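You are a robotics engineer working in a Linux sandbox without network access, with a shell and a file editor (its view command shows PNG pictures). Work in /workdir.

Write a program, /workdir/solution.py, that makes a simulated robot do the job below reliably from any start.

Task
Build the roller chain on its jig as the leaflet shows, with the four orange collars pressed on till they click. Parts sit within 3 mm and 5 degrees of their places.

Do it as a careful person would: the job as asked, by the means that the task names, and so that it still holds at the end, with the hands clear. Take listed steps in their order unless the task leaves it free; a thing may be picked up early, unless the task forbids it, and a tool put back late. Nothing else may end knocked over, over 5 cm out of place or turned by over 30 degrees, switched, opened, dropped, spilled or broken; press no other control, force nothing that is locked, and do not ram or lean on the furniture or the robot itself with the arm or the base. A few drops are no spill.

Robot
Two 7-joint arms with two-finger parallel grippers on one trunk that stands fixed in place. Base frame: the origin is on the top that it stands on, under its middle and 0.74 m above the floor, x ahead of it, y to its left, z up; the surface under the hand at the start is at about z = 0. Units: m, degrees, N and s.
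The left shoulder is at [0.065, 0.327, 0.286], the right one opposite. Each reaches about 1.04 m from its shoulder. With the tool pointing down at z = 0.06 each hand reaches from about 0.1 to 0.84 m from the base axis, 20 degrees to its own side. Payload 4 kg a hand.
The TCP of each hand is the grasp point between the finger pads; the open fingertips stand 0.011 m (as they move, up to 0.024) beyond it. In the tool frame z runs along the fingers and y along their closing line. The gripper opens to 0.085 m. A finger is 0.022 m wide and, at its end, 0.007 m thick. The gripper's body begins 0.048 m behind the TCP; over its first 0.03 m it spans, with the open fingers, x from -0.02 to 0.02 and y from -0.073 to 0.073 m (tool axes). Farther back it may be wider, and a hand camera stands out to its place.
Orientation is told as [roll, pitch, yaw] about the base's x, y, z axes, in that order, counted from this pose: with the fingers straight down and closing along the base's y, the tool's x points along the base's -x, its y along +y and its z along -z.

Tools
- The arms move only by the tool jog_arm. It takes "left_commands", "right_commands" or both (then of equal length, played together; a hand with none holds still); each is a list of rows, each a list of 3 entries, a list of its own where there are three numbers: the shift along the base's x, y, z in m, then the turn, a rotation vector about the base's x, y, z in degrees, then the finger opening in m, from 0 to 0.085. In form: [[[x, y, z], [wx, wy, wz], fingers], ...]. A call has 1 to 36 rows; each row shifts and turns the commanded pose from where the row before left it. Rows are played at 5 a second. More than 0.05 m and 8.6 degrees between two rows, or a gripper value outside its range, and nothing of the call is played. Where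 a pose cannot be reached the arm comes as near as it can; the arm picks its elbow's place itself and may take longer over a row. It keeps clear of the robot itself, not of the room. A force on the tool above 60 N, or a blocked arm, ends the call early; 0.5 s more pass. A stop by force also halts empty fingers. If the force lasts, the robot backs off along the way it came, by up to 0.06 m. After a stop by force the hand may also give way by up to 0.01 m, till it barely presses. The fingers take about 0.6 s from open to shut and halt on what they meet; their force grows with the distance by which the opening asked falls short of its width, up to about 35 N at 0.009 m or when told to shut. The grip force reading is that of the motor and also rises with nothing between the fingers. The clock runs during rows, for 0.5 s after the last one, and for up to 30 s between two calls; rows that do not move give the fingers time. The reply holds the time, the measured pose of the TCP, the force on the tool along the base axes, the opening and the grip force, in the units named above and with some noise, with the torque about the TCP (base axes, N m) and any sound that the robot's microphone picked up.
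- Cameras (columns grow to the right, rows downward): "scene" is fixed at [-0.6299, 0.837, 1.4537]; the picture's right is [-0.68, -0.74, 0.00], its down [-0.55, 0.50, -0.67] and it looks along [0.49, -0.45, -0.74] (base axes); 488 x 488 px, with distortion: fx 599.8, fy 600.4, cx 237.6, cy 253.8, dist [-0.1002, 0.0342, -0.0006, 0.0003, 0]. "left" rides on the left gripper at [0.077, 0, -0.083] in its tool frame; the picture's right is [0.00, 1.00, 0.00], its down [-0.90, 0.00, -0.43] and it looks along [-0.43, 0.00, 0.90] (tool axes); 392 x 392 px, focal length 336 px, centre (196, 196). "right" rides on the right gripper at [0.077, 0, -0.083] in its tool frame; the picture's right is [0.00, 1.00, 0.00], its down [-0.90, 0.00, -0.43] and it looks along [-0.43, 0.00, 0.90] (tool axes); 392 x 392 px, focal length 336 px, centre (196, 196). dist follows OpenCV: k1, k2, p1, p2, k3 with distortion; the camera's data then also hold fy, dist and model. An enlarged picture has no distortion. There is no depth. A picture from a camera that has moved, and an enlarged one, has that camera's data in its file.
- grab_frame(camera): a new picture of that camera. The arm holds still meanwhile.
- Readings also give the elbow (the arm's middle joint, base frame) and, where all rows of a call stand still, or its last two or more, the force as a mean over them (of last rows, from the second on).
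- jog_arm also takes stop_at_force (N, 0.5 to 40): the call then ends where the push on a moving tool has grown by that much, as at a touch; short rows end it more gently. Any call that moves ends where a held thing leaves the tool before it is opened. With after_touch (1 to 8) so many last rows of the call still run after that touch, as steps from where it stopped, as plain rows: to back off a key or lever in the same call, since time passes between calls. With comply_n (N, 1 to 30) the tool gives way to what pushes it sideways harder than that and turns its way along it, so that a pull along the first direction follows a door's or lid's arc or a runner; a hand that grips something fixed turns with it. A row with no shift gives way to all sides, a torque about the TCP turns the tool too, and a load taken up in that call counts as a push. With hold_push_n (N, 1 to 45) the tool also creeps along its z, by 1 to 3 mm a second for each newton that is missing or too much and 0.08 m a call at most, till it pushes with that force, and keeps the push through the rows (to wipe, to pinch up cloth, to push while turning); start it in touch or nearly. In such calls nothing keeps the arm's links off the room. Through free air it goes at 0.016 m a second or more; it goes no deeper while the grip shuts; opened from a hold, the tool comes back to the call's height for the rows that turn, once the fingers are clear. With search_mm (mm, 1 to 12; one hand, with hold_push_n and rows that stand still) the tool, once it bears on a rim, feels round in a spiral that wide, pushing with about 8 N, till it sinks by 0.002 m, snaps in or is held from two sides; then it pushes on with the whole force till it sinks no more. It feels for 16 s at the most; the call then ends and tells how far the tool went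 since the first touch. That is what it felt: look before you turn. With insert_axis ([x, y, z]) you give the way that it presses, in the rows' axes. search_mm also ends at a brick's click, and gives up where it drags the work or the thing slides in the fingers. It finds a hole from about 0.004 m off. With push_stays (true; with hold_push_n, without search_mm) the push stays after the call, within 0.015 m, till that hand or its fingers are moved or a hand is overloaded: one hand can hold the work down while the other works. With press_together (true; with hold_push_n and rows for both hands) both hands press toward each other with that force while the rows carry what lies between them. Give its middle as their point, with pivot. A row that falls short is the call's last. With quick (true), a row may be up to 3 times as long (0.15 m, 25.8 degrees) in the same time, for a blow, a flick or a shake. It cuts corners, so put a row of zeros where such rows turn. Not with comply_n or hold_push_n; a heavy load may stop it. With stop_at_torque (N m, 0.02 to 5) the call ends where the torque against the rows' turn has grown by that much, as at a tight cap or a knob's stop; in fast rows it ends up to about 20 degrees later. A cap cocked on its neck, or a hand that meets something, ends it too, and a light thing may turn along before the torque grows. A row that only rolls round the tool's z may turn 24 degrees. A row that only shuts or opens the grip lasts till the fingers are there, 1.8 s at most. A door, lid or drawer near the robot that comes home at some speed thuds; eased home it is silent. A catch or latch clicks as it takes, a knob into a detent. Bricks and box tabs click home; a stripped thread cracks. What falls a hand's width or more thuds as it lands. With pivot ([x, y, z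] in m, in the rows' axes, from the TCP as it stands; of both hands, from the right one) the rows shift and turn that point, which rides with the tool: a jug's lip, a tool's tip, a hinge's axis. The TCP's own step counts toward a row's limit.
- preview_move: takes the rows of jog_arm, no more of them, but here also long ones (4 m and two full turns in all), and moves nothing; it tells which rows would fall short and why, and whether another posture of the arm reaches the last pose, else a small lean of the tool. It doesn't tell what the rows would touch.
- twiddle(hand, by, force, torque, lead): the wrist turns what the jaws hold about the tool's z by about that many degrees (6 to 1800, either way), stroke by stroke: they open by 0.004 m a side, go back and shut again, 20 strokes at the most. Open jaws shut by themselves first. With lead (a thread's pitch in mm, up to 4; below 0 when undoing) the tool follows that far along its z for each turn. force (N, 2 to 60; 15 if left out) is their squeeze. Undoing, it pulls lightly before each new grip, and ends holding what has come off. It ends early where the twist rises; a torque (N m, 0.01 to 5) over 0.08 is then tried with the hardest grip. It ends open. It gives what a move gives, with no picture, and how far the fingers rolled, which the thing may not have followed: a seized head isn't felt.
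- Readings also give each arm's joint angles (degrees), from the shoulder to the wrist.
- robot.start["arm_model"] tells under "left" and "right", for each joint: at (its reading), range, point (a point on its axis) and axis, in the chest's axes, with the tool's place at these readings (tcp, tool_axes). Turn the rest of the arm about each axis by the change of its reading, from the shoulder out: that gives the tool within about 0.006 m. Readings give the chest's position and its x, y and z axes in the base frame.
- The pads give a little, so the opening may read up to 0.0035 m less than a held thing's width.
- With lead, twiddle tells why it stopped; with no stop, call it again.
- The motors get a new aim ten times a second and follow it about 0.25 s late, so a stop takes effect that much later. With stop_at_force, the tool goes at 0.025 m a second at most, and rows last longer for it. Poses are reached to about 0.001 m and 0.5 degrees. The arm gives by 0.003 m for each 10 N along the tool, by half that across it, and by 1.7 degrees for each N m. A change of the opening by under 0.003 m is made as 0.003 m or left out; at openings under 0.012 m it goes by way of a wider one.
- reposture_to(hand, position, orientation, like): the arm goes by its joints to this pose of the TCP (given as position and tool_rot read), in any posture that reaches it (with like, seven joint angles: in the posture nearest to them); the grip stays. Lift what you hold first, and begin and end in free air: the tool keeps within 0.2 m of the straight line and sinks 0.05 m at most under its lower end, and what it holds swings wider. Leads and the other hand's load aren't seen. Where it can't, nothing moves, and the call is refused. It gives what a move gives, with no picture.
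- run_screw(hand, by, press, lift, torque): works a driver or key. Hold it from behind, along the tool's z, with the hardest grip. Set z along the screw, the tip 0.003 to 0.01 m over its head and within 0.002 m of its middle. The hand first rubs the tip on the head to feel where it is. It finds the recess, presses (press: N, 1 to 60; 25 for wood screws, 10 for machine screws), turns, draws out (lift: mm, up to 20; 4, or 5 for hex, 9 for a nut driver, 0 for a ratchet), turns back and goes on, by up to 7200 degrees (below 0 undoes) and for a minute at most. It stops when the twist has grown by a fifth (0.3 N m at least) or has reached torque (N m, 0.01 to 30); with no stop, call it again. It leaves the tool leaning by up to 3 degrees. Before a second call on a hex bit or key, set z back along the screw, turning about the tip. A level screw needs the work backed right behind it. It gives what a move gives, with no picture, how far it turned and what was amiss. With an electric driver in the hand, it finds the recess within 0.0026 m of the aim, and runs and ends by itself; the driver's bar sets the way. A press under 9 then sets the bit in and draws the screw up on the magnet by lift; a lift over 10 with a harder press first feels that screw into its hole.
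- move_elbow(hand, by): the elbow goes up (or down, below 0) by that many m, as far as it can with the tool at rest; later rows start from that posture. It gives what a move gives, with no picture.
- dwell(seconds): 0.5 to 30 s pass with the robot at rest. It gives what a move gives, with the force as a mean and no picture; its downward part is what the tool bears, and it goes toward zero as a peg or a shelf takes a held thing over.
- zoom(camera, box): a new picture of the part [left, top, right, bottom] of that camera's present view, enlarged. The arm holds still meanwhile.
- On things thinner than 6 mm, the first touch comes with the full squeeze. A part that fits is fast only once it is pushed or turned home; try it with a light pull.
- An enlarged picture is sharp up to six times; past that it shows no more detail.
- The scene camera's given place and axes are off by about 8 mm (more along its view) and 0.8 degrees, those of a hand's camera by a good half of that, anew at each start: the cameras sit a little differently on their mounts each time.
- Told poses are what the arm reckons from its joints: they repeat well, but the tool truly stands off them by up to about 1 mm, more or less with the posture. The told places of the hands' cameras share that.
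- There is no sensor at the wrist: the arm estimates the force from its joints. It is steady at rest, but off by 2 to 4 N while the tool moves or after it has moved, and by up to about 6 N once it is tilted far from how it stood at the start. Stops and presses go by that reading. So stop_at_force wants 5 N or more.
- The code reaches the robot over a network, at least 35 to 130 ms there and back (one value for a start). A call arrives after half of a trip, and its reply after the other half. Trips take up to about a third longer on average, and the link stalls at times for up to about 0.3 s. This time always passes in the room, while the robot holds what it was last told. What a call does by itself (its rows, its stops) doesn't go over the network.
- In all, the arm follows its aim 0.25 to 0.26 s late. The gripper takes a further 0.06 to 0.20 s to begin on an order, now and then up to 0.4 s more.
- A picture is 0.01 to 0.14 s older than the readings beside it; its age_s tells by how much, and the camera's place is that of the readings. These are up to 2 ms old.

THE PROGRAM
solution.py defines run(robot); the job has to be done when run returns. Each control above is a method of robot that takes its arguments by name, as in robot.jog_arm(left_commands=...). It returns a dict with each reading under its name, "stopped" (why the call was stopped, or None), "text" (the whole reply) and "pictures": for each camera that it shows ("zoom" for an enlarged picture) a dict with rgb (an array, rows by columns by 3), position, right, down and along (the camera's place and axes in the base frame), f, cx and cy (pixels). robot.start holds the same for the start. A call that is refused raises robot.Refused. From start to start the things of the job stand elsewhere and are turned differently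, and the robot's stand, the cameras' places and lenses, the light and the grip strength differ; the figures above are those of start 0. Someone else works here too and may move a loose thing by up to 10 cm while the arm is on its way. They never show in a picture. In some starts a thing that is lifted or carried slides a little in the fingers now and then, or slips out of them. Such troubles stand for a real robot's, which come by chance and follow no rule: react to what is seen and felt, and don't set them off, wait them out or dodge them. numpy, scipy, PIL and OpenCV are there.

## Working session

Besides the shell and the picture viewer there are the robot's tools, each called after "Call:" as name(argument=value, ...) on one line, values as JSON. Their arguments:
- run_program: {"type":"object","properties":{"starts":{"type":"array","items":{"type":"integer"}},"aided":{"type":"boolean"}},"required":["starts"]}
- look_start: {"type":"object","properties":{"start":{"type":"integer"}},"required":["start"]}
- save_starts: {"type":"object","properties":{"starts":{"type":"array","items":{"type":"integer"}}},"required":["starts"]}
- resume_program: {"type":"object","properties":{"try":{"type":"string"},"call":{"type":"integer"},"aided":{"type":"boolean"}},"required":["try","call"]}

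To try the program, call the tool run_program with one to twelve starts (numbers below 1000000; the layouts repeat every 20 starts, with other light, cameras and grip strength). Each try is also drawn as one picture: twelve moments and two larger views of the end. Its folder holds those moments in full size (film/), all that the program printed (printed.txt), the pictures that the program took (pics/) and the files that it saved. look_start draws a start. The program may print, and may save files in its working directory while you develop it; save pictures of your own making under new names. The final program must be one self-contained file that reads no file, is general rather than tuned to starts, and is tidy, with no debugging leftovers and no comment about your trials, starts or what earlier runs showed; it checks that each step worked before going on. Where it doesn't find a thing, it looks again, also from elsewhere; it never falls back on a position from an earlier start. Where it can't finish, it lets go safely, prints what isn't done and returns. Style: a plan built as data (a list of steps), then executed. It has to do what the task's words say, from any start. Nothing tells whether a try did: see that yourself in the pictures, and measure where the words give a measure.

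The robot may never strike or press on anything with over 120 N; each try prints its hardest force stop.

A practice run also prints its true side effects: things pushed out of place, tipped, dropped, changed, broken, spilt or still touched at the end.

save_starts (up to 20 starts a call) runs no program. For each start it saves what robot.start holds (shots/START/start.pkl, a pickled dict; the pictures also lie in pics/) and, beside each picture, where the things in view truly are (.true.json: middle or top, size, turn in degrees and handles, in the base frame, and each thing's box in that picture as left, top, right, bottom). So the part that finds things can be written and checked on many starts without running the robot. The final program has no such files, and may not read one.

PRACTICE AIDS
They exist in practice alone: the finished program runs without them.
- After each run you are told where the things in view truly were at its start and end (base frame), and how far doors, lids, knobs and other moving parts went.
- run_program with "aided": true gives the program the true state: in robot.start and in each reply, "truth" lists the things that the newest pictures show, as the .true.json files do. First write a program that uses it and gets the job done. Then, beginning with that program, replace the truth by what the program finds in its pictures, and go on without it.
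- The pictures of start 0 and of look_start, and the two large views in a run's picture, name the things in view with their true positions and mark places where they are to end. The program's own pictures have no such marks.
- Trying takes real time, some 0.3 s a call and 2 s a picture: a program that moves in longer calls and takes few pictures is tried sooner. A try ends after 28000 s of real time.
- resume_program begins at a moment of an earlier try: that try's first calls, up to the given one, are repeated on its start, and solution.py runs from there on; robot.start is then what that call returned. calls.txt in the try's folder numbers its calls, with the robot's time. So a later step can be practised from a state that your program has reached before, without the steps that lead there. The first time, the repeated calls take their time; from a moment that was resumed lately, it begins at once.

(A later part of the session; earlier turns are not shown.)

```bash
cd /workdir && cat src/d_vision.py
```

```text
# ---------------------------------------------------------------- vision

Fit = namedtuple('Fit', 'pose score count')

FOCAL, PIXELS = 336.1, 392
CELL = 5 * MM
CAMERA_ON_TOOL = Pose((0.077, 0, -0.083), turn('y', -25.5) @ turn('z', 90))


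class Sight:
    """What a hand camera at some place can see past its own fingers."""

    def __init__(self, tool, mount, opening, focal=FOCAL, centre=(PIXELS / 2, PIXELS / 2)):
        self.tool, self.fingers = tool, fingers(tool, opening + 2.4 * MM)
        self.focal, self.centre = focal, np.array(centre) - 0.5
        self.set_mount(mount)

    def set_mount(self, mount):
        """Places the camera: the mount is how it sits off its nominal place on the tool."""
        self.camera = self.tool * CAMERA_ON_TOOL * mount

    def project(self, points):
        local = self.camera.inverse()(points)
        depth = np.maximum(local[..., 2], 1e-3)
        return self.centre + self.focal * local[..., :2] / depth[..., None], depth

    def ray(self, pixels):
        flat = (np.asarray(pixels, float) - self.centre) / self.focal
        return np.concatenate([flat, np.ones_like(flat[..., :1])], axis=-1) @ self.camera.R.T

    def at_height(self, pixels, z):
        ray = self.ray(pixels)
        return self.camera.t + ray * ((z - self.camera.t[2]) / np.minimum(ray[..., 2:], -1e-3))

    def clear(self, points, others=(), margin=3):
        """Which points are in the picture and hidden neither by the fingers nor by the other bodies."""
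        pixels, depth = self.project(points)
        clear = (depth > 0.02) & (pixels.min(1) > margin) & (pixels.max(1) < PIXELS - 1 - margin)
        for body, grow in [(self.fingers, 1.2 * MM)] + [(other, -0.1 * MM) for other in others]:
            back = body.pose.inverse()
            clear[clear] = ~body.shape.hides(back(points[clear]), back(self.camera.t), grow)
        return clear

    def outline(self, body, others=()):
        """The body's visible edge points: places, pixels, unit normals in the picture, depths."""
        points, tangents = body.shape.edges(body.pose.inverse()(self.camera.t))
        points, tangents = body.pose(points), tangents @ body.pose.R.T
        keep = self.clear(points, [body, *others])
        points, tangents = points[keep], tangents[keep]
        pixels, depth = self.project(points)
        along = unit(self.project(points + 1e-4 * tangents)[0] - pixels)
        return points, pixels, np.c_[-along[:, 1], along[:, 0]], depth


class View(Sight):
    """A hand camera's picture."""

    def __init__(self, picture, mount, tcp, opening):
        axes = np.column_stack([picture['right'], picture['down'], picture['along']])
        tool = Pose(tcp, Rotation.from_matrix(axes).as_matrix() @ CAMERA_ON_TOOL.R.T)
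        super().__init__(tool, mount, opening, picture['f'], (picture['cx'], picture['cy']))
        rgb = np.asarray(picture['rgb'], np.float32)
        self.rgb = cv2.GaussianBlur(rgb, (0, 0), 0.8)
        self.smooth = cv2.GaussianBlur(20 * np.sqrt(rgb + 12), (0, 0), 0.8)
        self.fields = {}

    def colours(self, points):
        """Red, green and blue where the points show."""
        return self.sample(self.rgb, self.project(points)[0]).T

    def sample(self, image, pixels):
        flat = pixels.reshape(len(pixels), -1, 2).astype(np.float32)
        values = cv2.remap(image, flat[..., 0], flat[..., 1], cv2.INTER_LINEAR, borderMode=cv2.BORDER_REPLICATE)
        return values.reshape(*pixels.shape[:-1], -1)

    def edge_offsets(self, pixels, normals, width):
        """For each point, the offset in pixels to the likeliest edge along its normal, and that edge's weight."""
        reach = math.ceil(width) + 2
        steps = np.arange(-reach, reach + 1.0)
        tangents = np.c_[normals[:, 1], -normals[:, 0]]
        line = pixels[:, None] + steps[:, None] * normals[:, None]
        profile = sum(self.sample(self.smooth, line + k * tangents[:, None]) for k in (-1.5, 0, 1.5)) / 3
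        slope = np.linalg.norm(profile[:, 2:] - profile[:, :-2], axis=2) / 2
        before, here, after = slope[:, :-2], slope[:, 1:-1], slope[:, 2:]
        steps = steps[2:-2]
        merit = np.sqrt(here) * ((here >= before) & (here > after)) * np.exp(-(steps / width) ** 2)
        rows, best = np.arange(len(pixels)), merit.argmax(1)
        a, b, c = before[rows, best], here[rows, best], after[rows, best]
        offsets = steps[best] + (0.5 * (a - c) / np.minimum(a - 2 * b + c, -1e-6)).clip(-0.5, 0.5)
        return offsets, (merit.max(1) > 0) * b ** 2 / (b ** 2 + 4.0 ** 2)

    def field(self, shrink):
        """Edge directions as doubled angles, of length up to 1, in the picture shrunk by a whole factor."""
        if shrink not in self.fields:
            side = PIXELS // shrink
            small = cv2.resize(self.smooth[:side * shrink, :side * shrink], (side, side), interpolation=cv2.INTER_AREA)
            dx, dy = (cv2.Sobel(small, cv2.CV_32F, *order, scale=1 / 8) for order in ((1, 0), (0, 1)))
            xx, yy, xy = (dx * dx).sum(2), (dy * dy).sum(2), (dx * dy).sum(2)
            field = np.dstack([xx - yy, 2 * xy]) / (xx + yy + 5.0 ** 2)[..., None]
            self.fields[shrink] = cv2.GaussianBlur(field, (0, 0), 0.6)
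        return self.fields[shrink]


def doubled(normals):
    return np.c_[normals[:, 0] ** 2 - normals[:, 1] ** 2, 2 * normals[:, 0] * normals[:, 1]]


def balance(normals):
    """Weights, 1 on average, with which the edges of each direction count about the same in all."""
    weights = 1 / (0.1 + ((normals @ (normals.T @ normals / len(normals))) * normals).sum(1))
    return weights / weights.mean()


def sweep(view, shape, poses, reach, others=(), slide=UP, least=0.1):
    """Tries the poses at all shifts up to reach, square to slide; returns the peaks (merit, pose), best first."""
    found = []
    for pose in poses:
        points, pixels, normals, depth = view.outline(Body(shape, pose), others)
        if len(points) < 12:
            continue
        scale = view.focal / depth.mean()
        shrink = max(1, round(scale * shape.spacing / 2))
        span = math.ceil(reach * scale / shrink)
        cells = np.round((pixels + 0.5) / shrink - 0.5).astype(int)
        low, high = cells.min(0), cells.max(0) + 1
        template = np.zeros((*(high - low)[::-1], 2), np.float32)
        np.add.at(template, tuple((cells - low).T[::-1]), doubled(normals) * balance(normals)[:, None] / (len(points) + 8))
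        field = np.pad(view.field(shrink), ((span, span + 2), (span, span + 2), (0, 0)))
        merit = cv2.matchTemplate(field[low[1]:high[1] + 2 * span, low[0]:high[0] + 2 * span], template, cv2.TM_CCORR)
        window = np.ones((2 * round(8 * MM * scale / shrink) + 1,) * 2, np.uint8)
        v, u = np.nonzero((merit > least) & (merit >= cv2.dilate(merit, window)))
        middle = points.mean(0)
        rays = view.ray(view.project(middle)[0] + shrink * np.c_[u - span, v - span])
        moved = view.camera.t + rays * ((middle - view.camera.t) @ slide / (rays @ slide))[:, None]
        found += [(value, pose.shifted(place - middle)) for value, place in zip(merit[v, u], moved)]
    return sorted(found, key=lambda item: -item[0])


def edge_equations(view, body, others, width):
    """One equation for each edge point: place, its pull per m of shift, offset in m, weight and agreement."""
    points, pixels, normals, depth = view.outline(body, others)
    if len(points) == 0:
        return points, points, depth, depth, depth
    scale = view.focal / depth
    window = max(1.8, width * scale.mean())
    offsets, strength = view.edge_offsets(pixels, normals, window)
    slant = (normals * (pixels - view.centre)).sum(1) / view.focal
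    pull = np.c_[normals, -slant] @ view.camera.R.T
    weight = strength / (1 + (offsets / (0.45 * window)) ** 2) ** 2
    aligned = (view.sample(view.field(1), pixels + offsets[:, None] * normals) * doubled(normals)).sum(1) > 0.05
    agreement = balance(normals) * strength * aligned / (1 + (offsets / np.maximum(1.0, 0.28 * MM * scale)) ** 4)
    return points, pull, offsets / scale, weight, agreement


def twist_rows(points, pull, origin, axes):
    return np.c_[pull @ axes, np.cross(points - origin, pull) @ axes]


def spread(shift, angle):
    """How far a pose is expected to be off: three shifts in mm and three turns in degrees."""
    return np.r_[np.array(shift) * MM, np.radians(angle)]


EDGE_NOISE = 0.25 * MM
WIDTHS = (1.5 * MM, 1.0 * MM, 0.7 * MM, 0.5 * MM, 0.35 * MM, 0.35 * MM)
STANDING = spread((10, 10, 0.4), (0.1, 0.1, 10))
SPOTTED = spread((10, 10, 2), (0.1, 0.1, 10))
GLIMPSED = spread((10, 10, 3), (4, 4, 10))
FALLEN = spread((10, 10, 10), (6, 6, 10))
IN_HAND = spread((2.5, 0.7, 5), (1, 5, 1))


def refine(views, shape, pose, sigma=STANDING, others=(), axes=np.eye(3), widths=WIDTHS):
    """Fits a shape's edges to the pictures' edges; the score is the share of them that was found."""
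    total, agreement = np.zeros(6), []
    for width in widths:
        parts = [edge_equations(view, Body(shape, pose), others, width) for view in views]
        points, pull, offset, weight, agreement = (np.concatenate(part) for part in zip(*parts))
        rows = twist_rows(points, pull, pose.t, axes)
        weighted = rows.T * weight / EDGE_NOISE ** 2
        step = np.linalg.solve(weighted @ rows + np.diag(sigma ** -2), weighted @ offset - total / sigma ** 2)
        total += step
        pose = pose.nudged(step, axes)
    return Fit(pose, sum(agreement) / (len(agreement) + 5), len(agreement))


def shows(view, marks, others=()):
    """Whether, for each mark, most of the spots that are in sight have its colour."""
    seen = [(colour, spots[view.clear(spots, others)]) for colour, spots in marks]
    return all(len(spots) > 1 and colour(*view.colours(spots)).mean() >= 0.5 for colour, spots in seen)


def along_ray(view, part, rise):
    """The part so much higher, on the same line of sight."""
    return part.shifted(view.at_height(view.project(part.middle)[0], part.middle[2] + rise) - part.middle)


def set_down(view, part, height):
    """The part as it fits the view best with its lowest point at a known height."""
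    pose = along_ray(view, part, height - part.foot).pose
    return Part(part.kind, refine([view], part.shape, pose, STANDING).pose)


def on_tray(view, part):
    """Whether the wood of a tray shows round the part."""
    skin = part.pose(part.shape.skin)
    ground = (skin + 0.008 * unit((skin - part.middle) * (1, 1, 0))) * (1, 1, 0) + TRAY_TOP * UP
    ground = ground[view.clear(ground, [part])]
    return len(ground) > 0 and is_wood(*view.colours(ground)).mean() > 0.4


def scan(view, models, others=(), sigma=SPOTTED, least=0.58):
    """The parts that a picture shows, as (score, part), best first. The models are one stance at its yaws."""
    tile, kind = PIXELS // 4, models[0].kind
    colour, spots = models[0].marks[0]
    wanted = colour(*view.rgb.transpose(2, 0, 1))
    peaks = []
    for u, v in itertools.product(range(0, PIXELS, tile), repeat=2):
        rows, columns = np.nonzero(wanted[v:v + tile, u:u + tile])
        places = view.at_height(np.c_[columns + u, rows + v][::1 + len(rows) // 200], spots[:, 2].mean())
        places = places[view.clear(places, others)] * (1, 1, 0)
        if len(places) >= 8:
            low, high = places.min(0), places.max(0)
            poses = [model.pose.shifted((low + high) / 2) for model in models]
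            peaks += sweep(view, kind.shape, poses, (high - low).max() / 2 + 0.012, least=least / 2)
    found, tried = [], []
    for _, pose in sorted(peaks, key=lambda item: -item[0]):
        part = Part(kind, pose)
        if sum(apart(part.middle, place) < 0.016 for place in tried) < 4 and shows(view, part.marks[:1], others):
            tried.append(part.middle)
            fit = refine([view], kind.shape, pose, sigma, others)
            part = Part(kind, fit.pose)
            if fit.score > least and fit.count > 0.25 * len(kind.shape.points) and shows(view, part.marks, others):
                found.append((fit.score, part))
                tried += [part.middle] * 2
    return sorted(found, key=lambda item: -item[0])


def locate(views, shape, poses, reach, sigma, others=(), axes=np.eye(3)):
    """The best fit that begins near one of the poses, of which the first is the likeliest."""
    def merit(fit):
        shift, twist = difference(poses[0], fit.pose)
        surprise = np.linalg.norm(np.r_[shift @ axes, np.radians(twist) @ axes] / sigma)
        return fit.score - 0.02 * min(surprise, 3)

    peaks = sweep(views[-1], shape, poses, reach, others, axes[:, 2])
    fits = [refine(views, shape, pose, sigma, others, axes) for pose in poses[:1] + [pose for _, pose in peaks[:5]]]
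    fits += [refine(views, shape, max(fits, key=merit).pose, sigma, others, axes)]
    return max(fits, key=merit)


def laid_out(views, others):
    """The parts that stand upright on the table or on a tray, as (score, part), best first."""
    stands = [(kind, kind.rests[0]) for kind in PARTS] + [(PLATE, 4 * MM)]
    found = [(score, set_down(view, part, max(kind.rests) if on_tray(view, part) else 0))
             for view in views for kind, floor in stands for score, part in scan(view, stances(kind, 0, floor), others)]
    return sorted(found, key=lambda item: -item[0])


def glimpses(views, kind, floors, known, others):
    """What may be parts of a kind beside the known ones, however they lie, the likeliest first."""
    found = []
    for view, tilt, floor in itertools.product(views, {0, *kind.tilts}, floors):
        for score, part in scan(view, stances(kind, tilt, floor), others, GLIMPSED, 0.42):
            if not any(clash(along_ray(view, part, other.middle[2] - part.middle[2]), other)
                       for other in known if other.kind is kind and apart(other.middle, part.middle) < 0.1):
                found.append((score, part))
    parts = []
    for _, part in sorted(found, key=lambda item: -item[0]):
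        if all(apart(part.middle, other.middle) > 0.015 for other in parts):
            parts.append(part)
    return parts


def plausible(views, part, known):
    """Whether a fitted part is in full view, has its colours, and reaches neither into the table nor into others."""
    return (part.foot > -5 * MM and not any(clash(part, other) for other in known)
            and all(view.clear(part.pose(part.shape.skin)).mean() > 0.8 for view in views)
            and any(shows(view, part.marks, known) for view in views))


def identify(view, glimpse, floors, known):
    """The readings (score, part) of what lies near a glimpsed part, in any stance and on any floor, best first."""
    kind, pixel = glimpse.kind, view.project(glimpse.middle)[0]
    rocks = [turn('x', a) @ turn('y', b) for a, b in itertools.product((0, -8, 8, -16, 16), repeat=2)]

    def merit(fit):
        return fit.score * plausible([view], Part(kind, fit.pose), known)

    found = []
    for tilt in {0, *kind.tilts}:
        rough = []
        slopes = (0, -13, 13) if kind.height > 0.04 and tilt % 180 else (0,)
        for floor, slope in itertools.product(floors, slopes):
            models = stances(kind, tilt + slope, floor)
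            place = view.at_height(pixel, models[0].middle[2]) * (1, 1, 0)
            peaks = sweep(view, kind.shape, [model.pose.shifted(place) for model in models], 0.025)
            rough += [refine([view], kind.shape, pose, FALLEN, known) for _, pose in peaks[:8]]
        for fit in sorted(rough, key=lambda fit: -merit(fit) - fit.score)[:2]:
            fits = [fit]
            for _ in range(2):
                poses = [Part(kind, fits[-1].pose).turned(R).pose for R in rocks]
                fits.append(locate([view], kind.shape, poses, 0.005, FALLEN, known))
            found += [max(((merit(fit), Part(kind, fit.pose)) for fit in fits), key=lambda item: item[0])]
    return sorted(found, key=lambda item: -item[0])


def triangulate(views, parts, known):
    """The part that fits all the views best, with its score, of those that the first view suggests."""
    def fitted(part):
        fit = refine(views, part.shape, part.pose, FALLEN, known)
        return fit.score, Part(part.kind, fit.pose)

    found = [fitted(along_ray(views[0], part, rise * MM)) for part in parts for rise in range(-12, 13, 3)]
    for _, part in sorted(found, key=lambda item: -item[0])[:3]:
        found += [fitted(option.turned(turn(axis, angle))) for option in (part, part.reversed())
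                  for axis, angle in (('x', 0), ('x', -6), ('x', 6), ('y', -6), ('y', 6))]
    ranked = sorted(found, key=lambda item: -item[0])
    return next((item for item in ranked if plausible(views, item[1], known)), (0, None))


def locate_held(view, part, point):
    """Where a part is that was gripped at a point and may have slid and tipped between the fingers."""
    def search(pose, reach, pitches, slides, rolls=(0,)):
        pivot = Pose(pose(point), view.tool.R)
        poses = [pivot * Pose(z * MM * UP, turn('y', pitch) @ turn('x', roll)) * pivot.inverse() * pose
                 for pitch, z, roll in itertools.product(*(sorted(v, key=abs) for v in (pitches, slides, rolls)))]
        return locate([view], part.shape, poses, reach, IN_HAND, axes=view.tool.R)

    near = 0.008, range(-8, 9, 2), range(-3, 13, 3)
    nearer = 0.004, range(-5, 6), np.arange(-4.5, 5, 1.5)
    far = 0.02, range(-48, 49, 3), range(-12, 21, 4)
    askew = 0.008, range(-8, 9, 4), range(-4, 9, 4), range(-27, 28, 3)
    best = Fit(part.pose, 0, 0)
    for extent in (near, nearer, far, nearer, askew, nearer):
        fit = search(best.pose if extent is nearer else part.pose, *extent)
        best = max(best, fit, key=lambda fit: fit.score)
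        if best.score > 0.7:
            break
    return best


def survey_grid():
    x, y = np.mgrid[0.1:0.8:CELL, -0.7:0.9:CELL]
    return np.dstack([x, y, np.zeros(x.shape)])


def covered(views, colour):
    """A map of the table: where any of the views shows that colour."""
    grid = survey_grid()
    points, found = grid.reshape(-1, 3), np.zeros(grid[..., 0].size, bool)
    for view in views:
        seen = view.clear(points)
        found[seen] |= colour(*view.colours(points[seen]))
    return found.reshape(grid.shape[:2])


class Ground:
    """Where the table is bare."""

    def __init__(self, views):
        bare = cv2.medianBlur(covered(views, is_table).astype(np.uint8), 3)
        self.grid = survey_grid()
        self.rooms = cv2.distanceTransform(np.pad(bare, 1), cv2.DIST_L2, 5)[1:-1, 1:-1] * CELL

    def room(self, points):
        """How far the bare table reaches round the points."""
        cells = np.round((points - self.grid[0, 0])[:, :2] / CELL).astype(int)
        return self.rooms[tuple(cells.clip(0, np.array(self.rooms.shape) - 1).T)]

    def spots(self, room):
        """Places with at least so much bare table round them, well spread, the roomiest first."""
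        places = self.grid[::2, ::2].reshape(-1, 3)
        places, spots = places[self.room(places) >= room], []
        for place in places[np.argsort(-self.room(places).clip(0, 2 * room), kind='stable')]:
            if all(apart(place, spot) > 0.07 for spot in spots):
                spots.append(place)
        return spots


def find_stand(views):
    """The leaflet on its stand, as two bodies, from the corners of the paper that the views show on the table."""
    mask = (covered(views, is_paper) & ~covered(views, is_table)).astype(np.uint8)
    mask = cv2.morphologyEx(mask, cv2.MORPH_CLOSE, np.ones((3, 3), np.uint8))
    mask = cv2.morphologyEx(mask, cv2.MORPH_OPEN, np.ones((3, 3), np.uint8))
    count, labels = cv2.connectedComponents(mask)
    best, stand = 0.08, []
    for label in range(1, count):
        cells = survey_grid()[labels == label]
        left, right = (cells[np.argmax(side * cells[:, 1] - cells[:, 0])] for side in (1, -1))
        if len(cells) > 200 and abs(apart(left, right) - STAND_WIDTH) < best:
            best = abs(apart(left, right) - STAND_WIDTH)
            foot = Pose((left + right) / 2, turn('z', heading(left - right) - 90))
            stand = [Body(STAND_FACE, foot * Pose(R=turn('y', -STAND_SLANT))), Body(STAND_BACK, foot)]
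    return stand


def find_holder(parts):
    """The block in which the pegs stand, if a pair of them is among the parts."""
    pegs = [part.pose.t for part in parts if part.kind is PEG and part.upright]
    return [Body(PEG_HOLDER, Pose((a + b) / 2 * (1, 1, 0), turn('z', heading(a - b))))
            for a, b in itertools.combinations(pegs, 2) if abs(apart(a, b) - 0.07) < 0.01]


def jig_parts(pose):
    """The posts and spikes of a jig whose middle stands on the table at that pose."""
    return {name: Part(kind, pose * Pose((along * MM, 0, JIG_TOP))) for name, (kind, along) in FIXTURES.items()}


def find_jig(views):
    """The jig, as the pair of posts that has the right distance and the bar beneath it; None if there is none."""
    posts = [(score, post, view) for view in views for score, post in scan(view, stances(POST, 0, JIG_TOP))]
    best, jig = 0.0, None
    for (score_a, a, view_a), (score_b, b, view_b) in itertools.combinations(posts, 2):
        if abs(apart(a.pose.t, b.pose.t) - 0.25) < 0.02:
            pose = Pose((a.pose.t + b.pose.t) / 2 * (1, 1, 0), turn('z', heading(a.pose.t - b.pose.t)))
            line = pose(np.array([[x, 0, 18] for x in range(-150, 151, 10)]) * MM)
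            steel = np.concatenate([is_steel(*view.colours(line[view.clear(line)])) for view in (view_a, view_b)])
            merit = (score_a + score_b) * steel.mean() ** 2
            if steel.mean() > 0.5 and merit > best:
                best, jig = merit, pose
    return jig


def fit_mount(views, jig):
    """The camera's mount and the jig's pose, from views of the jig that were taken with the nominal mount."""
    heights = [jig.shifted(z * MM * UP) for z in (0, -5, 5, -10, 10)]
    loose = spread((10, 10, 10), (0.1, 0.1, 3))
    seen = [locate([view], JIG_PEGS, heights, 0.025, loose).pose for view in views]
    sigma = np.r_[spread((20, 20, 0.3), (0.01, 0.01, 3)), spread((8, 8, 8), (0.6, 0.6, 0.6))]
    mount, total = Pose(), np.zeros(12)
    for width in (0.5 * MM,) * 2 + WIDTHS:
        normal, target, scores = np.diag(sigma ** -2), -total / sigma ** 2, []
        for view, apparent in zip(views, seen):
            points, pull, offset, weight, agreement = edge_equations(view, Body(JIG_PEGS, apparent), (), width)
            offset = offset + (pull * (points - (jig * apparent.inverse())(points))).sum(1)
            rows = np.c_[twist_rows(points, pull, jig.t, np.eye(3)),
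                         -twist_rows(points, pull, view.camera.t, view.tool.R @ CAMERA_ON_TOOL.R)]
            weighted = rows.T * weight / EDGE_NOISE ** 2
            normal, target = normal + weighted @ rows, target + weighted @ offset
            scores.append(sum(agreement) / (len(agreement) + 5))
        step = np.linalg.solve(normal, target)
        total += step
        jig, mount = jig.nudged(step[:6], np.eye(3)), mount.nudged(step[6:], np.eye(3))
        for view in views:
            view.set_mount(mount)
        seen = [jig] * len(views)
    return mount, jig, scores
```

```bash
cd /workdir && cat src/e_arm.py src/g_plan.py
```

```text
# ---------------------------------------------------------------- arms

SHOULDERS = {'left': np.array([0.06, 0.33, 0.286]), 'right': np.array([0.06, -0.33, 0.286])}
OUTWARD = {'left': 1, 'right': -1}
UPPER_ARM, FOREARM, HAND = 0.4208, 0.3144, 0.3095
NEAREST, FARTHEST = 0.252, 0.715
FINGERS_DOWN = np.diag([-1.0, 1.0, -1.0])
WIDE_OPEN = 0.085
HAND_POINTS = np.array([[0, 0.06, -0.06], [0, -0.06, -0.06], [0.085, 0, -0.085], [0, 0, -0.15], [0, 0, -HAND]])


class Aim(namedtuple('Aim', 'position yaw lean roll', defaults=(0.0, 0.0))):
    """A tool pose. The lean is about the closing line; if it is positive the camera is on the high side."""

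    @classmethod
    def of(cls, pose):
        turned = pose.R @ FINGERS_DOWN
        return cls(pose.t, pose.yaw + 180, -math.degrees(math.asin(turned[2, 0])), heading(turned[2, :0:-1]))

    @property
    def pose(self):
        return Pose(self.position, turn('z', self.yaw) @ turn('y', self.lean) @ turn('x', self.roll) @ FINGERS_DOWN)

    def shifted(self, by):
        return self._replace(position=self.position + by)

    def raised(self, by):
        return self.shifted(by * UP)

    def at_height(self, z):
        return self.raised(z - self.position[2])


def wrist_offset(side, pose):
    return pose.t - HAND * pose.R[:, 2] - SHOULDERS[side]


def joint_angles(side, pose):
    """The posture with the elbow straight up that reaches a tool pose."""
    wrist = wrist_offset(side, pose)
    span = np.linalg.norm(wrist)

    def corner(a, b, across):
        return math.degrees(math.acos(max(-1, min(1, (a * a + b * b - across * across) / (2 * a * b)))))

    elbow = 180 - corner(UPPER_ARM, FOREARM, span)
    shoulder = 90 - math.degrees(math.asin(wrist[2] / span)) - corner(UPPER_ARM, span, FOREARM)
    rest = (turn('z', heading(wrist)) @ turn('y', shoulder + elbow)).T @ pose.R @ turn('z', 180)
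    sign = OUTWARD[side]
    return [-sign * heading(wrist), shoulder, 0.0, elbow, sign * heading(rest[:, 2]),
            Pose(R=rest).tilt, sign * heading((-rest[2, 0], rest[2, 1]))]


def in_range(side, aim):
    """Whether the arm can pass through a pose with its elbow up."""
    pose = aim.pose
    return np.linalg.norm(wrist_offset(side, pose)) < FARTHEST + 0.01 and 8 < joint_angles(side, pose)[5] < 116


def strain(side, aim):
    """How awkward a pose is for an arm, in the same measure as degrees of lean; infinite if out of reach."""
    pose = aim.pose
    wrist = wrist_offset(side, pose)
    span = np.linalg.norm(wrist)
    if not NEAREST <= span <= FARTHEST:
        return math.inf
    joints = joint_angles(side, pose)
    points, own = pose(HAND_POINTS), SHOULDERS[side]
    over_mast = own + wrist * max(0, min(1, -own[1] / (wrist[1] or 1e-9)))
    margins = [(min(apart(p, own) for p in points) - 0.072) / 0.03,
               (min(apart(p, own * (1, -1, 1)) for p in points) - 0.16) / 0.04,
               (min(apart(p, (0, 0)) for p in [*points, over_mast]) - 0.10) / 0.04,
               (span - NEAREST) / 0.025, (FARTHEST - span) / 0.05, (108 - abs(joints[0])) / 10,
               (110 - abs(joints[4])) / 15, (joints[5] - 12) / 15, (114 - joints[5]) / 10, (160 - abs(joints[6])) / 35]
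    return math.inf if min(margins) < 0 else 8 * sum(max(0, 1 - margin) ** 2 for margin in margins)


class Arm:
    """One arm with its gripper and camera. Both arms share the newest readings."""

    def __init__(self, robot, readings, side):
        self.robot, self.readings, self.side = robot, readings, side
        self.grip = WIDE_OPEN
        self.mount = Pose()
        self.clicked = False
        self.aim, self.trust = self.measured, 1

    def read(self, name):
        return self.readings[f'{self.side}_{name}']

    @property
    def measured(self):
        roll, lean, yaw = self.read('tool_rot')
        return Aim(np.array(self.read('position')), yaw, lean, roll)

    def miss(self, aim):
        """How far the tool is from an aim; a degree counts as a millimetre."""
        shift, twist = difference(self.measured.pose, aim.pose)
        return max(np.linalg.norm(shift), np.linalg.norm(twist) * MM)

    def unwound(self, aim, last_joint=None):
        """The same pose, with a yaw that counts whole turns the way the last joint does."""
        if last_joint is None:
            last_joint = joint_angles(self.side, aim.pose)[6]
        rough = heading(wrist_offset(self.side, aim.pose)) - 180 - OUTWARD[self.side] * last_joint
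        return aim._replace(yaw=rough + wrap(aim.yaw - rough))

    def path(self, goals, step, swing=7.5):
        """Aims through the goals, bent round the zone that is too near the shoulder and the last joint's stop."""
        aims = [self.unwound(self.aim, self.read('joint angles')[6])]
        for goal in goals:
            start, goal = aims[-1], self.unwound(goal)
            distance = np.linalg.norm(goal.position - start.position)
            count = math.ceil(max(distance / step, math.dist(start[1:], goal[1:]) / swing) - 1e-6)
            for share in np.arange(1, count) / count:
                aim = Aim(*(a + share * (b - a) for a, b in zip(start, goal)))
                if apart(start.position, goal.position) > 0.02 or abs(goal.yaw - start.yaw) > 20:
                    wrist = wrist_offset(self.side, aim.pose)
                    lacking = math.sqrt(max(0, NEAREST ** 2 - wrist[2] ** 2)) - math.hypot(*wrist[:2])
                    aim = aim.shifted(max(0, lacking) * level(heading(wrist)))
                    aim = aim._replace(yaw=np.clip(aim.yaw, heading(wrist) - 355, heading(wrist) - 5))
                aims.append(aim)
            aims += [goal] * (count > 0)
        return aims[1:]

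    def rows(self, aims, rest=0):
        rows, last = [], self.aim.pose
        for aim in aims:
            shift, twist = difference(last, aim.pose)
            parts = 1 + int(max(np.linalg.norm(shift) / 0.048, np.linalg.norm(twist) / 8.4))
            rows += [[(shift / parts).tolist(), (twist / parts).tolist(), self.grip]] * parts
            last = aim.pose
        return rows + [[[0, 0, 0], [0, 0, 0], self.grip]] * rest

    def call(self, control, **arguments):
        try:
            reply = getattr(self.robot, control)(**arguments)
        except self.robot.Refused as refusal:
            raise Trouble(f'{control} was refused: {refusal}') from None
        self.readings.update((key, value) for key, value in reply.items() if key != 'pictures')
        self.clicked |= 'snap' in reply['text']
        return reply

    def follow(self, aims, rest=3, **options):
        """Plays the aims and rests for so many rows; returns the reply of the call that ended the move."""
        rows = self.rows(aims, rest)
        for first in range(0, len(rows), 36):
            reply = self.call('jog_arm', **{f'{self.side}_commands': rows[first:first + 36]}, **options)
            if reply['stopped']:
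                self.aim, self.trust = self.measured, 1
                return reply
        self.aim = aims[-1] if aims else self.aim
        return reply

    def go(self, *goals, step=0.03, within=2.5 * MM):
        """Moves freely through the goals and makes sure that the tool has come to the last.

        Rows add up on the robot's own commanded pose, which is not told; each arrival refines what it is taken to be.
        """
        for _ in range(3):
            reply = self.follow(self.path(goals, step))
            if reply['stopped']:
                raise Trouble(f'the {self.side} arm was stopped: {reply["stopped"]}')
            goals, miss = goals[-1:], self.miss(goals[-1])
            self.trust = min(self.trust + 1, 5) if miss < 2 * MM else 1
            twist = np.concatenate(difference(self.aim.pose, self.measured.pose)) * np.repeat((1, math.radians(1)), 3)
            self.aim = Aim.of(self.aim.pose.nudged(twist / self.trust, np.eye(3)))
            if miss < within:
                return
            log('   miss', mm(miss), self.measured, goals[-1], self.read('joint angles'))  #dev
        raise Unreached(f'the {self.side} arm does not reach its place')

    def reposture(self, aim):
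        self.call('reposture_to', hand=self.side, position=aim.position.tolist(),
                  orientation=[aim.roll, aim.lean, wrap(aim.yaw)], like=joint_angles(self.side, aim.pose))
        self.aim, self.trust = self.measured, 1

    def lift_elbow(self):
        """Brings the elbow back up if it has swung aside on the way."""
        slope = math.radians(joint_angles(self.side, self.aim.pose)[1])
        sag = SHOULDERS[self.side][2] + UPPER_ARM * math.cos(slope) - self.read('elbow')[2]
        log('     posture', self.aim, np.round(self.read('joint angles')), np.round(joint_angles(self.side, self.aim.pose)), 'sag', round(sag, 3))  #dev
        if sag > 0.03:
            aim = self.aim
            self.call('move_elbow', hand=self.side, by=float(sag))
            log('     ELBOW', self.measured, np.round(self.read('joint angles')), self.read('elbow'))  #dev
            self.go(aim, within=3 * MM)

        self.grip = float(opening)
        return self.follow([], rest=3)

    def sight(self, aim):
        return Sight(aim.pose, self.mount, self.read('opening'))

    def picture(self, left=0, top=0, side=PIXELS):
        """A new view of a square part of what the camera sees."""
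        if side == PIXELS:
            picture = self.call('grab_frame', camera=self.side)['pictures'][self.side]
        else:
            picture = self.call('zoom', camera=self.side, box=[left, top, left + side, top + side])['pictures']['zoom']
        return View(picture, self.mount, self.read('position'), self.read('opening'))

    def look_at(self, bodies, margin):
        """A new view, enlarged to hold the bodies with a margin round them."""
        sight = self.sight(self.measured)
        pixels, depth = sight.project(np.vstack([body.pose(body.shape.skin) for body in bodies]))
        border = FOCAL * margin / depth[:, None].clip(0.03)
        low, high = (pixels - border).min(0).clip(0, PIXELS), (pixels + border).max(0).clip(0, PIXELS)
        side = int(np.clip((high - low).max(), 72, PIXELS))
        return self.picture(*(int(v) for v in np.clip((low + high - side) / 2, 0, PIXELS - side)), side)

    def quarters(self):
        """Four enlarged, overlapping views that cover all that the camera sees."""
        return [self.picture(left, top, 232) for left in (0, PIXELS - 232) for top in (0, PIXELS - 232)]


# ---------------------------------------------------------------- the plan

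# station: mm along the jig from its middle. height: mm of the part's foot over the table when it is home.
# supports: what it goes onto. push: N with which it is pressed home, or 0 if it slides on freely.
Step = namedtuple('Step', 'name kind station height supports push')

PLAN = [
    Step('pin 1', PIN, -75, 18, ('spike 1',), 0),
    Step('pin 2', PIN, -25, 18, ('spike 2',), 0),
    Step('pin 3', PIN, 25, 18, ('spike 3',), 0),
    Step('pin 4', PIN, 75, 18, ('spike 4',), 0),
    Step('lower plate 1-2', PLATE, -50, 22.5, ('pin 1', 'pin 2'), 0),
    Step('lower plate 3-4', PLATE, 50, 22.5, ('pin 3', 'pin 4'), 0),
    Step('inner link A-1', LINK, -100, 26.7, ('post A', 'pin 1'), 0),
    Step('inner link 2-3', LINK, 0, 26.7, ('pin 2', 'pin 3'), 0),
    Step('inner link 4-B', LINK, 100, 26.7, ('pin 4', 'post B'), 0),
    Step('upper plate 1-2', PLATE, -50, 57.3, ('pin 1', 'pin 2'), 0),
    Step('upper plate 3-4', PLATE, 50, 57.3, ('pin 3', 'pin 4'), 0),
    Step('collar 1', COLLAR, -75, 62.4, ('pin 1',), 32),
    Step('collar 2', COLLAR, -25, 62.4, ('pin 2',), 32),
    Step('collar 3', COLLAR, 25, 62.4, ('pin 3',), 32),
    Step('collar 4', COLLAR, 75, 62.4, ('pin 4',), 32),
    Step('peg 1', PEG, -75, 48.3, ('collar 1',), 0),
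    Step('peg 4', PEG, 75, 48.3, ('collar 4',), 0),
]
```

```bash
cd /workdir && cat src/f_job.py src/dev.py body.py
```

```text
# ---------------------------------------------------------------- the bench

HIGH = 0.34
PARKS = {side: Aim(np.array([0.33, sign * 0.58, HIGH]), -120 if sign > 0 else -210) for side, sign in OUTWARD.items()}
SURVEYS = [[('right', 0.33, 0.0), ('right', 0.33, -0.3), ('left', 0.33, 0.3), ('left', 0.33, 0.6)],
           [('right', 0.25, 0.1), ('right', 0.25, -0.15), ('right', 0.25, -0.45), ('right', 0.48, -0.4),
            ('right', 0.48, -0.1), ('left', 0.25, 0.45), ('left', 0.22, 0.7), ('left', 0.48, 0.55),
            ('left', 0.48, 0.25)]]


def camera_aims(place):
    """The tool poses with the camera at a place and looking down."""
    aims = [Aim.of(Aim(np.zeros(3), yaw, lean).pose) for yaw in range(0, 360, 30) for lean in (25.5, 15, 5)]
    return [aim.shifted(place - aim.pose(CAMERA_ON_TOOL.t)) for aim in aims]


class Bench:
    """The two arms and what is known of the things round them."""

    def __init__(self, robot):
        readings = dict(robot.start)
        self.arms = {side: Arm(robot, readings, side) for side in SHOULDERS}
        self.arm = self.jig = self.ground = self.held = None
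        self.stand, self.holder, self.loose = [], [], []
        self.built = {}

    @property
    def known(self):
        """The loose parts and all that is on the jig."""
        return [*self.loose, *self.built.values()]

    @property
    def fixed(self):
        """All that is in the way of the hand, but for the loose parts."""
        return [*self.stand, *self.holder, Body(JIG_BAR, self.jig), *self.built.values()]

    @property
    def ceiling(self):
        """The height above which the hand and its load pass over all parts."""
        if not self.stand:
            return HIGH - 0.03
        return max([0.066] + [height_range(part)[1] for part in self.known]) + 0.018

    def from_jig(self, place):
        return outside(self.jig.inverse()(place)[:2], JIG_BAR.blocks[0])

    def load(self, tool):
        """The held part, if any, as it is with the tool at that pose."""
        return [Part(self.held.kind, tool * self.held.pose)] if self.held else []

    def carried(self, aim):
        return [hand(aim.pose, self.arm.read('opening')), *self.load(aim.pose)]

    def above(self, aim, z):
        """The aim, raised as far as it takes for the hand and its load to be above that height."""
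        return aim.raised(max(0, z - min(height_range(body)[0] for body in self.carried(aim))))

    # ---- moving about

    def use(self, side):
        """Makes an arm the working one; the other goes out of its way."""
        if self.arm and self.arm.side != side:
            self.travel(PARKS[self.arm.side])
        self.arm = self.arms[side]

    def routes(self, goal):
        """Ways to a goal, the most direct first: straight or by lanes in front of the stand, then over it."""
        for z, lanes in ((self.ceiling, (0.30, 0.26, 0.22)), (HIGH - 0.03, ())):
            ends = [self.above(aim, z) for aim in (self.arm.aim, goal)]
            for start, end in (ends, [self.above(aim._replace(lean=0, roll=0), z) for aim in ends]):
                yield [ends[0], start, end, ends[1]]
                for lane in lanes:
                    ways = [aim.shifted((min(0, lane - aim.position[0]), 0, 0)) for aim in (start, end)]
                    for way in (ways[:1], ways[1:], ways):
                        yield [ends[0], start, *way, end, ends[1]]

    def route(self, goal):
        """The first way that keeps clear of the stand and within the arm's range, or else the nearest to that."""
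        def room(aims):
            return min(clearance(body, self.stand) for aim in aims for body in self.carried(aim))

        wanted = min(0.025, room([self.above(aim, self.ceiling) for aim in (self.arm.aim, goal)]) - 0.002)
        best, least = None, math.inf
        for route in self.routes(goal):
            aims = self.arm.path(route, 0.03) or route
            faults = sum(not in_range(self.arm.side, aim) for aim in aims)
            if faults < least:
                faults += 10 * max(0, wanted - room(aims)) / MM
                if faults < least:
                    best, least = route, faults
        if least or len(self.arm.path(best, 0.03)) != len(self.arm.path(next(self.routes(goal)), 0.03)): log('   route', len(best), 'faults', least, mm(wanted), best[1:-1])  #dev
        return best

    def straighten(self):
        """Takes the working arm up and to its parking place by its joints, which gives it its usual posture."""
        arm = self.arm
        log('   STRAIGHTEN', arm.read('joint angles'))  #dev
        arm.follow(arm.path([arm.aim.at_height(HIGH + 0.03)], 0.045))
        if arm.measured.position[2] < HIGH - 0.1:
            raise Trouble(f'the {arm.side} arm does not come up from the bench')
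        arm.reposture(PARKS[arm.side])

    def travel(self, goal):
        """Takes the working hand to a goal, over the parts and round the stand."""
        def cross():
            self.arm.go(*self.route(goal), goal, step=0.03 if self.held else 0.045, within=3 * MM)

        if not self.held and abs(self.arm.read('joint angles')[2]) > 90:
            self.straighten()
        try:
            cross()
        except Unreached:
            self.straighten()
            cross()
        self.arm.lift_elbow()

    # ---- looking

    def vantage(self, aim, parts):
        """A place near the aim from which the camera has the parts in full sight."""
        aim = self.above(aim, self.ceiling)
        shifts = [turn('z', aim.yaw) @ (x, y, z) for z in (0, 0.03)
                  for x, y in ((0, 0), (0.03, 0), (-0.03, 0), (0.06, 0), (-0.06, 0), (0, 0.055), (0, -0.055))]
        aims = [aim] + [option for option in map(aim.shifted, shifts[1:])
                        if strain(self.arm.side, option) < 12 and clearance(self.carried(option)[0], self.stand) > 0.015]
        counts = np.array([[len(self.arm.sight(option).outline(part, self.load(option.pose))[0]) for part in parts]
                           for option in aims])
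        shares = (counts / counts.max(0).clip(1)).min(1)
        detours = np.array([math.dist(option.position, aim.position) for option in aims])
        return aims[np.argmax(shares - 2 * detours)]

    def awkwardness(self, side, aim):
        """The cost of a pose to look down from."""
        return strain(side, aim) - 0.3 * aim.lean + 0.005 * abs(wrap(aim.yaw - self.arms[side].aim.yaw))

    def survey(self, stops):
        """Enlarged views from high over the stops, each with the side that took it."""
        views = []
        for side, x, y in stops:
            self.use(side)
            self.arm.grip = WIDE_OPEN
            self.travel(min(camera_aims(np.array([x, y, HIGH + 0.115])),
                            key=lambda aim: self.awkwardness(side, aim) + 3 * abs(level(aim.yaw)[0])))
            views += [(side, view) for view in self.arm.quarters()]
        return views

    def hover(self, target, eyes):
        """Brings a camera to the easiest of the eyes, each (cost, place), with the target in full sight."""
        options = [(cost + self.awkwardness(side, aim) + 6 * (side != self.arm.side), side, aim)
                   for cost, eye in eyes for aim in camera_aims(eye) for side in self.arms]
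        for cost, side, aim in sorted(options, key=lambda option: option[0]):
            sight = Sight(aim.pose, Pose(), WIDE_OPEN)
            if (cost < math.inf and sight.clear(target + ring(40, 0)).all()
                    and sight.clear(target + ring(8, 0), self.stand).any()
                    and clearance(hand(aim.pose, WIDE_OPEN), self.stand) > 0.015):
                self.use(side)
                self.arm.grip = WIDE_OPEN
                return self.travel(self.above(aim, self.ceiling))
        raise Trouble('no camera can be brought over the place')

    def look_down(self, target, height):
        """Brings a camera so high over a target, or a little aside if that is much easier."""
        shifts = [np.zeros(3)] + [reach * level(yaw) for reach in (0.05, 0.1) for yaw in range(0, 360, 60)]
        self.hover(target, [(140 * np.linalg.norm(shift), target + height * UP + shift) for shift in shifts])

    def floors(self, place, low):
        """The heights at which a stray part may have come to rest."""
        return np.array(low + ((32, 46, 60) if self.from_jig(place) < 0.05 else ())) * MM

    def examine(self, glimpse):
        """Looks at a glimpsed part from close by and from two sides, and notes it if it is real."""
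        self.look_down(glimpse.middle, 0.21)
        first = self.arm.look_at([glimpse], 0.035)
        readings = identify(first, glimpse, self.floors(glimpse.middle, (0, 9, 18)), self.known)
        log('   identify', mm(glimpse.middle), [(round(s, 2), round(p.pose.tilt), mm(p.middle)) for s, p in readings[:3]])  #dev
        parts = [part for score, part in readings[:3] if score > 0.4]
        if not parts:
            return
        part = parts[0]
        along = heading(part.pose.R[:, 2]) if part.lying else part.pose.yaw + 90
        eyes = [(6 * abs(level(yaw)[1]), first.camera.t + 0.08 * level(along + yaw)) for yaw in range(0, 360, 45)]
        self.hover(part.middle, eyes)
        score, part = triangulate([first, self.arm.look_at([part], 0.02)], parts, self.known)
        if part: log('   triangulate', round(score, 2), mm(part.middle), round(part.pose.tilt), 'foot', mm(part.foot), truth_of(part))  #dev
        if score > 0.5:
            rest = min((0, TRAY_TOP, *part.kind.rests), key=lambda z: abs(z - part.foot))
            self.loose.append(part.resting_on(rest) if abs(rest - part.foot) < 2.5 * MM else part)

    def lacking(self, kind):
        """How many more parts of a kind the plan needs than are known."""
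        needed = sum(step.kind is kind and step.name not in self.built for step in PLAN)
        return needed - sum(part.kind is kind for part in self.loose)

    def search(self, kind):
        """Looks for missing parts: first from over the hand's place, then from high over the whole bench."""
        def nearby():
            self.look_down(here, 0.3)
            return self.arm.quarters()

        def from_stop(stop):
            return [view for _, view in self.survey([stop])]

        here = self.arm.aim.position * (1, 1, 0)
        stops = sorted(itertools.chain(*SURVEYS), key=lambda stop: apart(stop[1:], here))
        for look in [nearby] + [functools.partial(from_stop, stop) for stop in stops]:
            if self.lacking(kind) <= 0:
                return
            with self.noting_trouble(f'looking for the {kind.name}'):
                views = look()
                parts = glimpses(views, kind, self.floors(here, (4, 16)), self.known, self.stand)
                log('  search', kind.name, [(mm(p.middle), round(p.pose.tilt)) for p in parts[:4]], round(time.process_time()))  #dev
                for glimpse in parts[:3]:
                    if self.lacking(kind) > 0:
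                        with self.noting_trouble(f'looking at the {kind.name}'):
                            self.examine(glimpse)

    # ---- getting ready

    def back_off(self):
        """Takes the hand straight up."""
        self.arm.follow(self.arm.path([self.above(self.arm.aim, self.ceiling)], 0.006))

    @contextlib.contextmanager
    def noting_trouble(self, doing):
        """Prints a trouble, backs off and lets the work go on."""
        try:
            yield
        except Trouble as trouble:
            print(f'{doing}: {trouble}')
            log('  RETRY', doing, trouble)  #dev
            self.back_off()
            if isinstance(trouble, Unreached):
                self.straighten()

    def calibrate(self):
        """Measures how the working camera sits on its hand, by looking at the jig's ends from several sides."""
        arm, across = self.arm, self.jig.yaw % 180 + 90

        def usable(station, wishes):
            post = Part(POST, self.jig * Pose((math.copysign(0.125, station), 0, JIG_TOP)))
            aims = [Aim(self.jig((station, 0, z)), across + yaw, lean) for yaw, lean, z in wishes]
            return [(aim, station) for aim in aims if strain(arm.side, aim) < 8
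                    and arm.sight(aim).clear(post.pose(post.shape.corners)).all()
                    and clearance(hand(aim.pose, WIDE_OPEN), self.stand) > 0.02]

        turns = [(yaw, 0, 0.105) for yaw in range(0, 360, 60)]
        near = max((0.1, -0.1), key=lambda station: len(usable(station, turns))
                   - apart(self.jig((station, 0, 0)), SHOULDERS[arm.side]))
        stops = usable(near, turns) + usable(near, [(yaw, -15, 0.1) for yaw in (90, 270, 0)])[:1]
        stops += usable(near, [(yaw, lean, 0.22) for lean in (20, 0) for yaw in (270, 90, 0)])[:1]
        stops.sort(key=lambda stop: arm.unwound(stop[0]).yaw)
        far = [(yaw, lean, 0.105) for lean in (0, 15, -15) for yaw in (270, 90, 0, 315, 45)]
        stops += (usable(-near, far) + usable(-0.6 * near, far))[:2]
        views = []
        for aim, station in stops:
            with self.noting_trouble('looking at the jig'):
                self.travel(aim)
                end = self.jig((math.copysign(0.1, station), 0, 0))
                views.append(arm.look_at([part for part in jig_parts(self.jig).values()
                                          if apart(part.pose.t, end) < 0.03], 0.014))
        mount, jig, scores = fit_mount(views, self.jig)
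        log('mount', arm.side, mm(mount.t), Rotation.from_matrix(mount.R).as_rotvec(degrees=True), 'jig', mm(jig.t), round(jig.yaw, 2), np.round(scores, 2))  #dev
        if sum(score > 0.5 for score in scores) < max(2, len(scores) / 2):
            raise Trouble(f'the {arm.side} camera does not show the jig clearly')
        arm.mount, self.jig = mount, jig

    def prepare(self):
        """Finds the stand, the jig and the parts, and calibrates both cameras."""
        for arm in self.arms.values():
            arm.go(arm.aim.at_height(HIGH + 0.03), step=0.045, within=0.02)
        for side, arm in self.arms.items():
            arm.reposture(PARKS[side])
        sighted = []
        for stops in SURVEYS:
            sighted += self.survey(stops)
            views = [view for _, view in sighted]
            self.stand, self.jig = find_stand(views), find_jig(views)
            if self.stand and self.jig:
                break
        else:
            raise Trouble("the jig or the leaflet's stand is nowhere to be seen")
        log('jig', mm(self.jig.t), self.jig.yaw, 'stand', mm(self.stand[1].pose.t), self.stand[1].pose.yaw)  #dev
        for side in ('right', 'left'):
            self.use(side)
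            self.calibrate()
        for side, view in sighted:
            view.set_mount(self.arms[side].mount)
        self.stand, self.ground = find_stand(views) or self.stand, Ground(views)
        self.jig = self.jig.shifted(-self.jig.t[2] * UP)
        self.built = jig_parts(self.jig)
        for score, part in laid_out(views, self.stand):
            if not any(overlap(part, other) for other in self.known):
                self.loose.append(part)
                log('   found', part.kind.name, mm(part.pose.t), round(part.pose.yaw), round(score, 2), truth_of(part))  #dev
        self.holder = find_holder(self.loose)


# ================= development hooks =================
import pickle, os, sys, time
np.set_printoptions(precision=4, suppress=True, linewidth=200)
_LOG = open('log.txt', 'w') if os.environ.get('OFFLINE') is None else sys.stdout
_N = {'call': 0, 'view': 0, 'clock': 0, 'truth': None}
def log(*a):
    print(f"[c{_N['call']:<4d} v{_N['view']:<3d} {_N['clock']:6.1f}]", *a, file=_LOG); _LOG.flush()
def mm(v): return np.round(np.array(v) * 1000, 1).tolist()
Aim.__repr__ = lambda a: f'<{mm(a.position)} y{wrap(a.yaw):.1f} l{a.lean:.1f} r{a.roll:.1f}>'
NAME = {PIN: 'chain pin', PLATE: 'outer plate', LINK: 'inner link', COLLAR: 'snap collar', PEG: 'carrier peg'}
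def truth_of(part):
    ts = [t for t in _N['truth'] or [] if t['name'] == NAME.get(part.kind)]
    if not ts: return ''
    t = min(ts, key=lambda t: np.linalg.norm(part.middle - t['centre']))
    return f"err{mm(part.middle - t['centre'])} tilt {t['tilt']}"
class Spy:
    def __init__(s, robot): s.r = robot; s.start = robot.start; s.Refused = robot.Refused; _N['truth'] = robot.start.get('truth')
    def __getattr__(s, name):
        def call(**kw):
            _N['call'] += 1; _N['kw'] = kw
            drop = _N.pop('drop', None) if name == 'jog_arm' else None
            if drop:
                key = next(k for k in kw if k.endswith('commands')); rows = kw[key] + [[[0, 0, 0], [0, 0, 0], 0]] * 20
                r = s.r.jog_arm(**{key: rows[:drop[0]] + [[a, b, drop[1]] for a, b, _ in rows[drop[0]:drop[0] + 4]]})
                r = s.r.jog_arm(**{key: [[[0, 0, 0], [0, 0, 0], 0.0]] * 3}); r['stopped'] = 'INJECTED drop'
            else:
                r = getattr(s.r, name)(**kw)
            _N['clock'] = r.get('clock', _N['clock'])
            if r.get('truth'): _N['truth'] = r['truth']
            extra = [l for l in r['text'].split('\n') if l and not l.startswith(('left_', 'right_', 'left joints', 'right joints', 'chest', 'clock', 'every row', 'pictures', 'head'))]
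            if name not in ('zoom', 'grab_frame') and (extra or r['stopped']): log('   >', name, str(r['stopped'])[:120], '|', ' / '.join(l for l in extra if not l.startswith('stopped in'))[:400], mm(r['left_position' if 'left_commands' in kw else 'right_position']))
            return r
        return call
_view_init = View.__init__
def _spy_view(self, picture, mount, tcp, opening):
    _view_init(self, picture, mount, tcp, opening)
    self.raw = np.asarray(picture['rgb']); self.n = _N['view']; _N['view'] += 1
    if os.environ.get('OFFLINE') is None:
        ok, png = cv2.imencode('.png', self.raw)
        pickle.dump(dict(pic={k: v for k, v in picture.items() if k != 'rgb'}, png=png, mount=(mount.t, mount.R), tcp=tcp, opening=opening, call=_N['call'], truth=_N['truth']), open(f'v{self.n:03d}.pkl', 'wb'))
View.__init__ = _spy_view
def load_view(run, n, mount=None):
    d = pickle.load(open(f'{run}/v{n:03d}.pkl', 'rb'))
    v = View(dict(d['pic'], rgb=cv2.imdecode(d['png'], cv2.IMREAD_UNCHANGED)), mount or Pose(*d['mount']), d['tcp'], d['opening'])
    v.n = n; v.call = d['call']; v.truth = d['truth']
    return v
def overlay(view, bodies=(), others=(), k=2):
    im = cv2.resize(view.raw.astype(np.uint8), None, fx=k, fy=k, interpolation=cv2.INTER_CUBIC)
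    for b in bodies:
        for u, v in view.outline(b, [o for o in list(bodies) + list(others) if o is not b])[1]:
            cv2.circle(im, (int(((u + .5) * k - .5) * 16), int(((v + .5) * k - .5) * 16)), 14, (255, 0, 255), -1, cv2.LINE_AA, 4)
    cv2.putText(im, str(view.n), (4, 22), 0, 0.8, (255, 0, 0), 2)
    return im
KINDS = {k.name: k for k in (*PARTS, POST, SPIKE)}
def _enc(o):
    if isinstance(o, Pose): return ('Pose', o.t, o.R)
    if isinstance(o, Part): return ('Part', o.kind.name, _enc(o.pose))
    if isinstance(o, Body): return ('Body', next(n for n in ('STAND_FACE', 'STAND_BACK', 'PEG_HOLDER') if globals()[n] is o.shape), _enc(o.pose))
    if isinstance(o, Aim): return ('Aim', tuple(o))
    if isinstance(o, list): return ['list'] + [_enc(x) for x in o]
    if isinstance(o, dict): return {k: _enc(x) for k, x in o.items()}
    return ('raw', o)
def _dec(o):
    if isinstance(o, dict): return {k: _dec(x) for k, x in o.items()}
    if o[0] == 'list': return [_dec(x) for x in o[1:]]
    if o[0] == 'Pose': return Pose(o[1], o[2])
    if o[0] == 'Part': return Part(KINDS[o[1]], _dec(o[2]))
    if o[0] == 'Body': return Body(globals()[o[1]], _dec(o[2]))
    if o[0] == 'Aim': return Aim(*o[1])
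    return o[1]
def save_state(job, index):
    d = dict(job={k: _enc(getattr(job, k)) for k in ('jig', 'stand', 'holder', 'loose', 'built', 'held')}, rooms=job.ground.rooms.astype(np.float16), side=job.arm.side, index=index,
             arms={s: {k: _enc(getattr(a, k)) for k in ('grip', 'mount', 'aim')} for s, a in job.arms.items()}, readings={k: v for k, v in job.arm.readings.items() if k not in ('pictures', 'truth')})
    pickle.dump(d, open(f'state_{_N["call"]}.pkl', 'wb'))
def load_state(job, path):
    d = pickle.load(open(path, 'rb'))
    for k, v in d['job'].items(): setattr(job, k, _dec(v))
    for s, a in d['arms'].items():
        for k, v in a.items(): setattr(job.arms[s], k, _dec(v))
    job.arm = job.arms[d['side']]
    job.ground = Ground([])
    if 'rooms' in d: job.ground.rooms = d['rooms'].astype(np.float32)
    return d['index']
def offline_job(path):
    class R: start = pickle.load(open(path, 'rb'))['readings']; Refused = Exception
    job = Job(R); return job, load_state(job, path)
def run(robot):
    import resource, traceback
    robot = Spy(robot)
    job = Job(robot)
    rng = np.random.default_rng(int(abs(robot.start['left_joint angles'][0] * 10 + robot.start['right_joint angles'][1] * 1000)) + SEED + int(robot.start['pictures']['scene']['rgb'].sum()))
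    fetch = job.fetch
    def faulty(step):
        fetch(step)
        if step.name in drops:
            drops.remove(step.name)
            _N['drop'] = int(rng.integers(0, 14)), min(WIDE_OPEN, job.grip.width + 0.014)
    job.fetch = faulty
    drops = {step.name for step in PLAN if rng.random() < DROPS}
    try:
        job.prepare()
        for index, step in enumerate(PLAN):
            save_state(job, index)
            job.carry_out(step)
        log('DONE')
    except Trouble as t:
        log('TROUBLE', t); print('TROUBLE', t)
    except Exception:
        log('CRASH', traceback.format_exc()); print('CRASH')
    job.withdraw()
    log('rss', resource.getrusage(resource.RUSAGE_SELF).ru_maxrss // 1024, 'cpu', time.process_time())
SEED, DROPS = 0, 0.25
```

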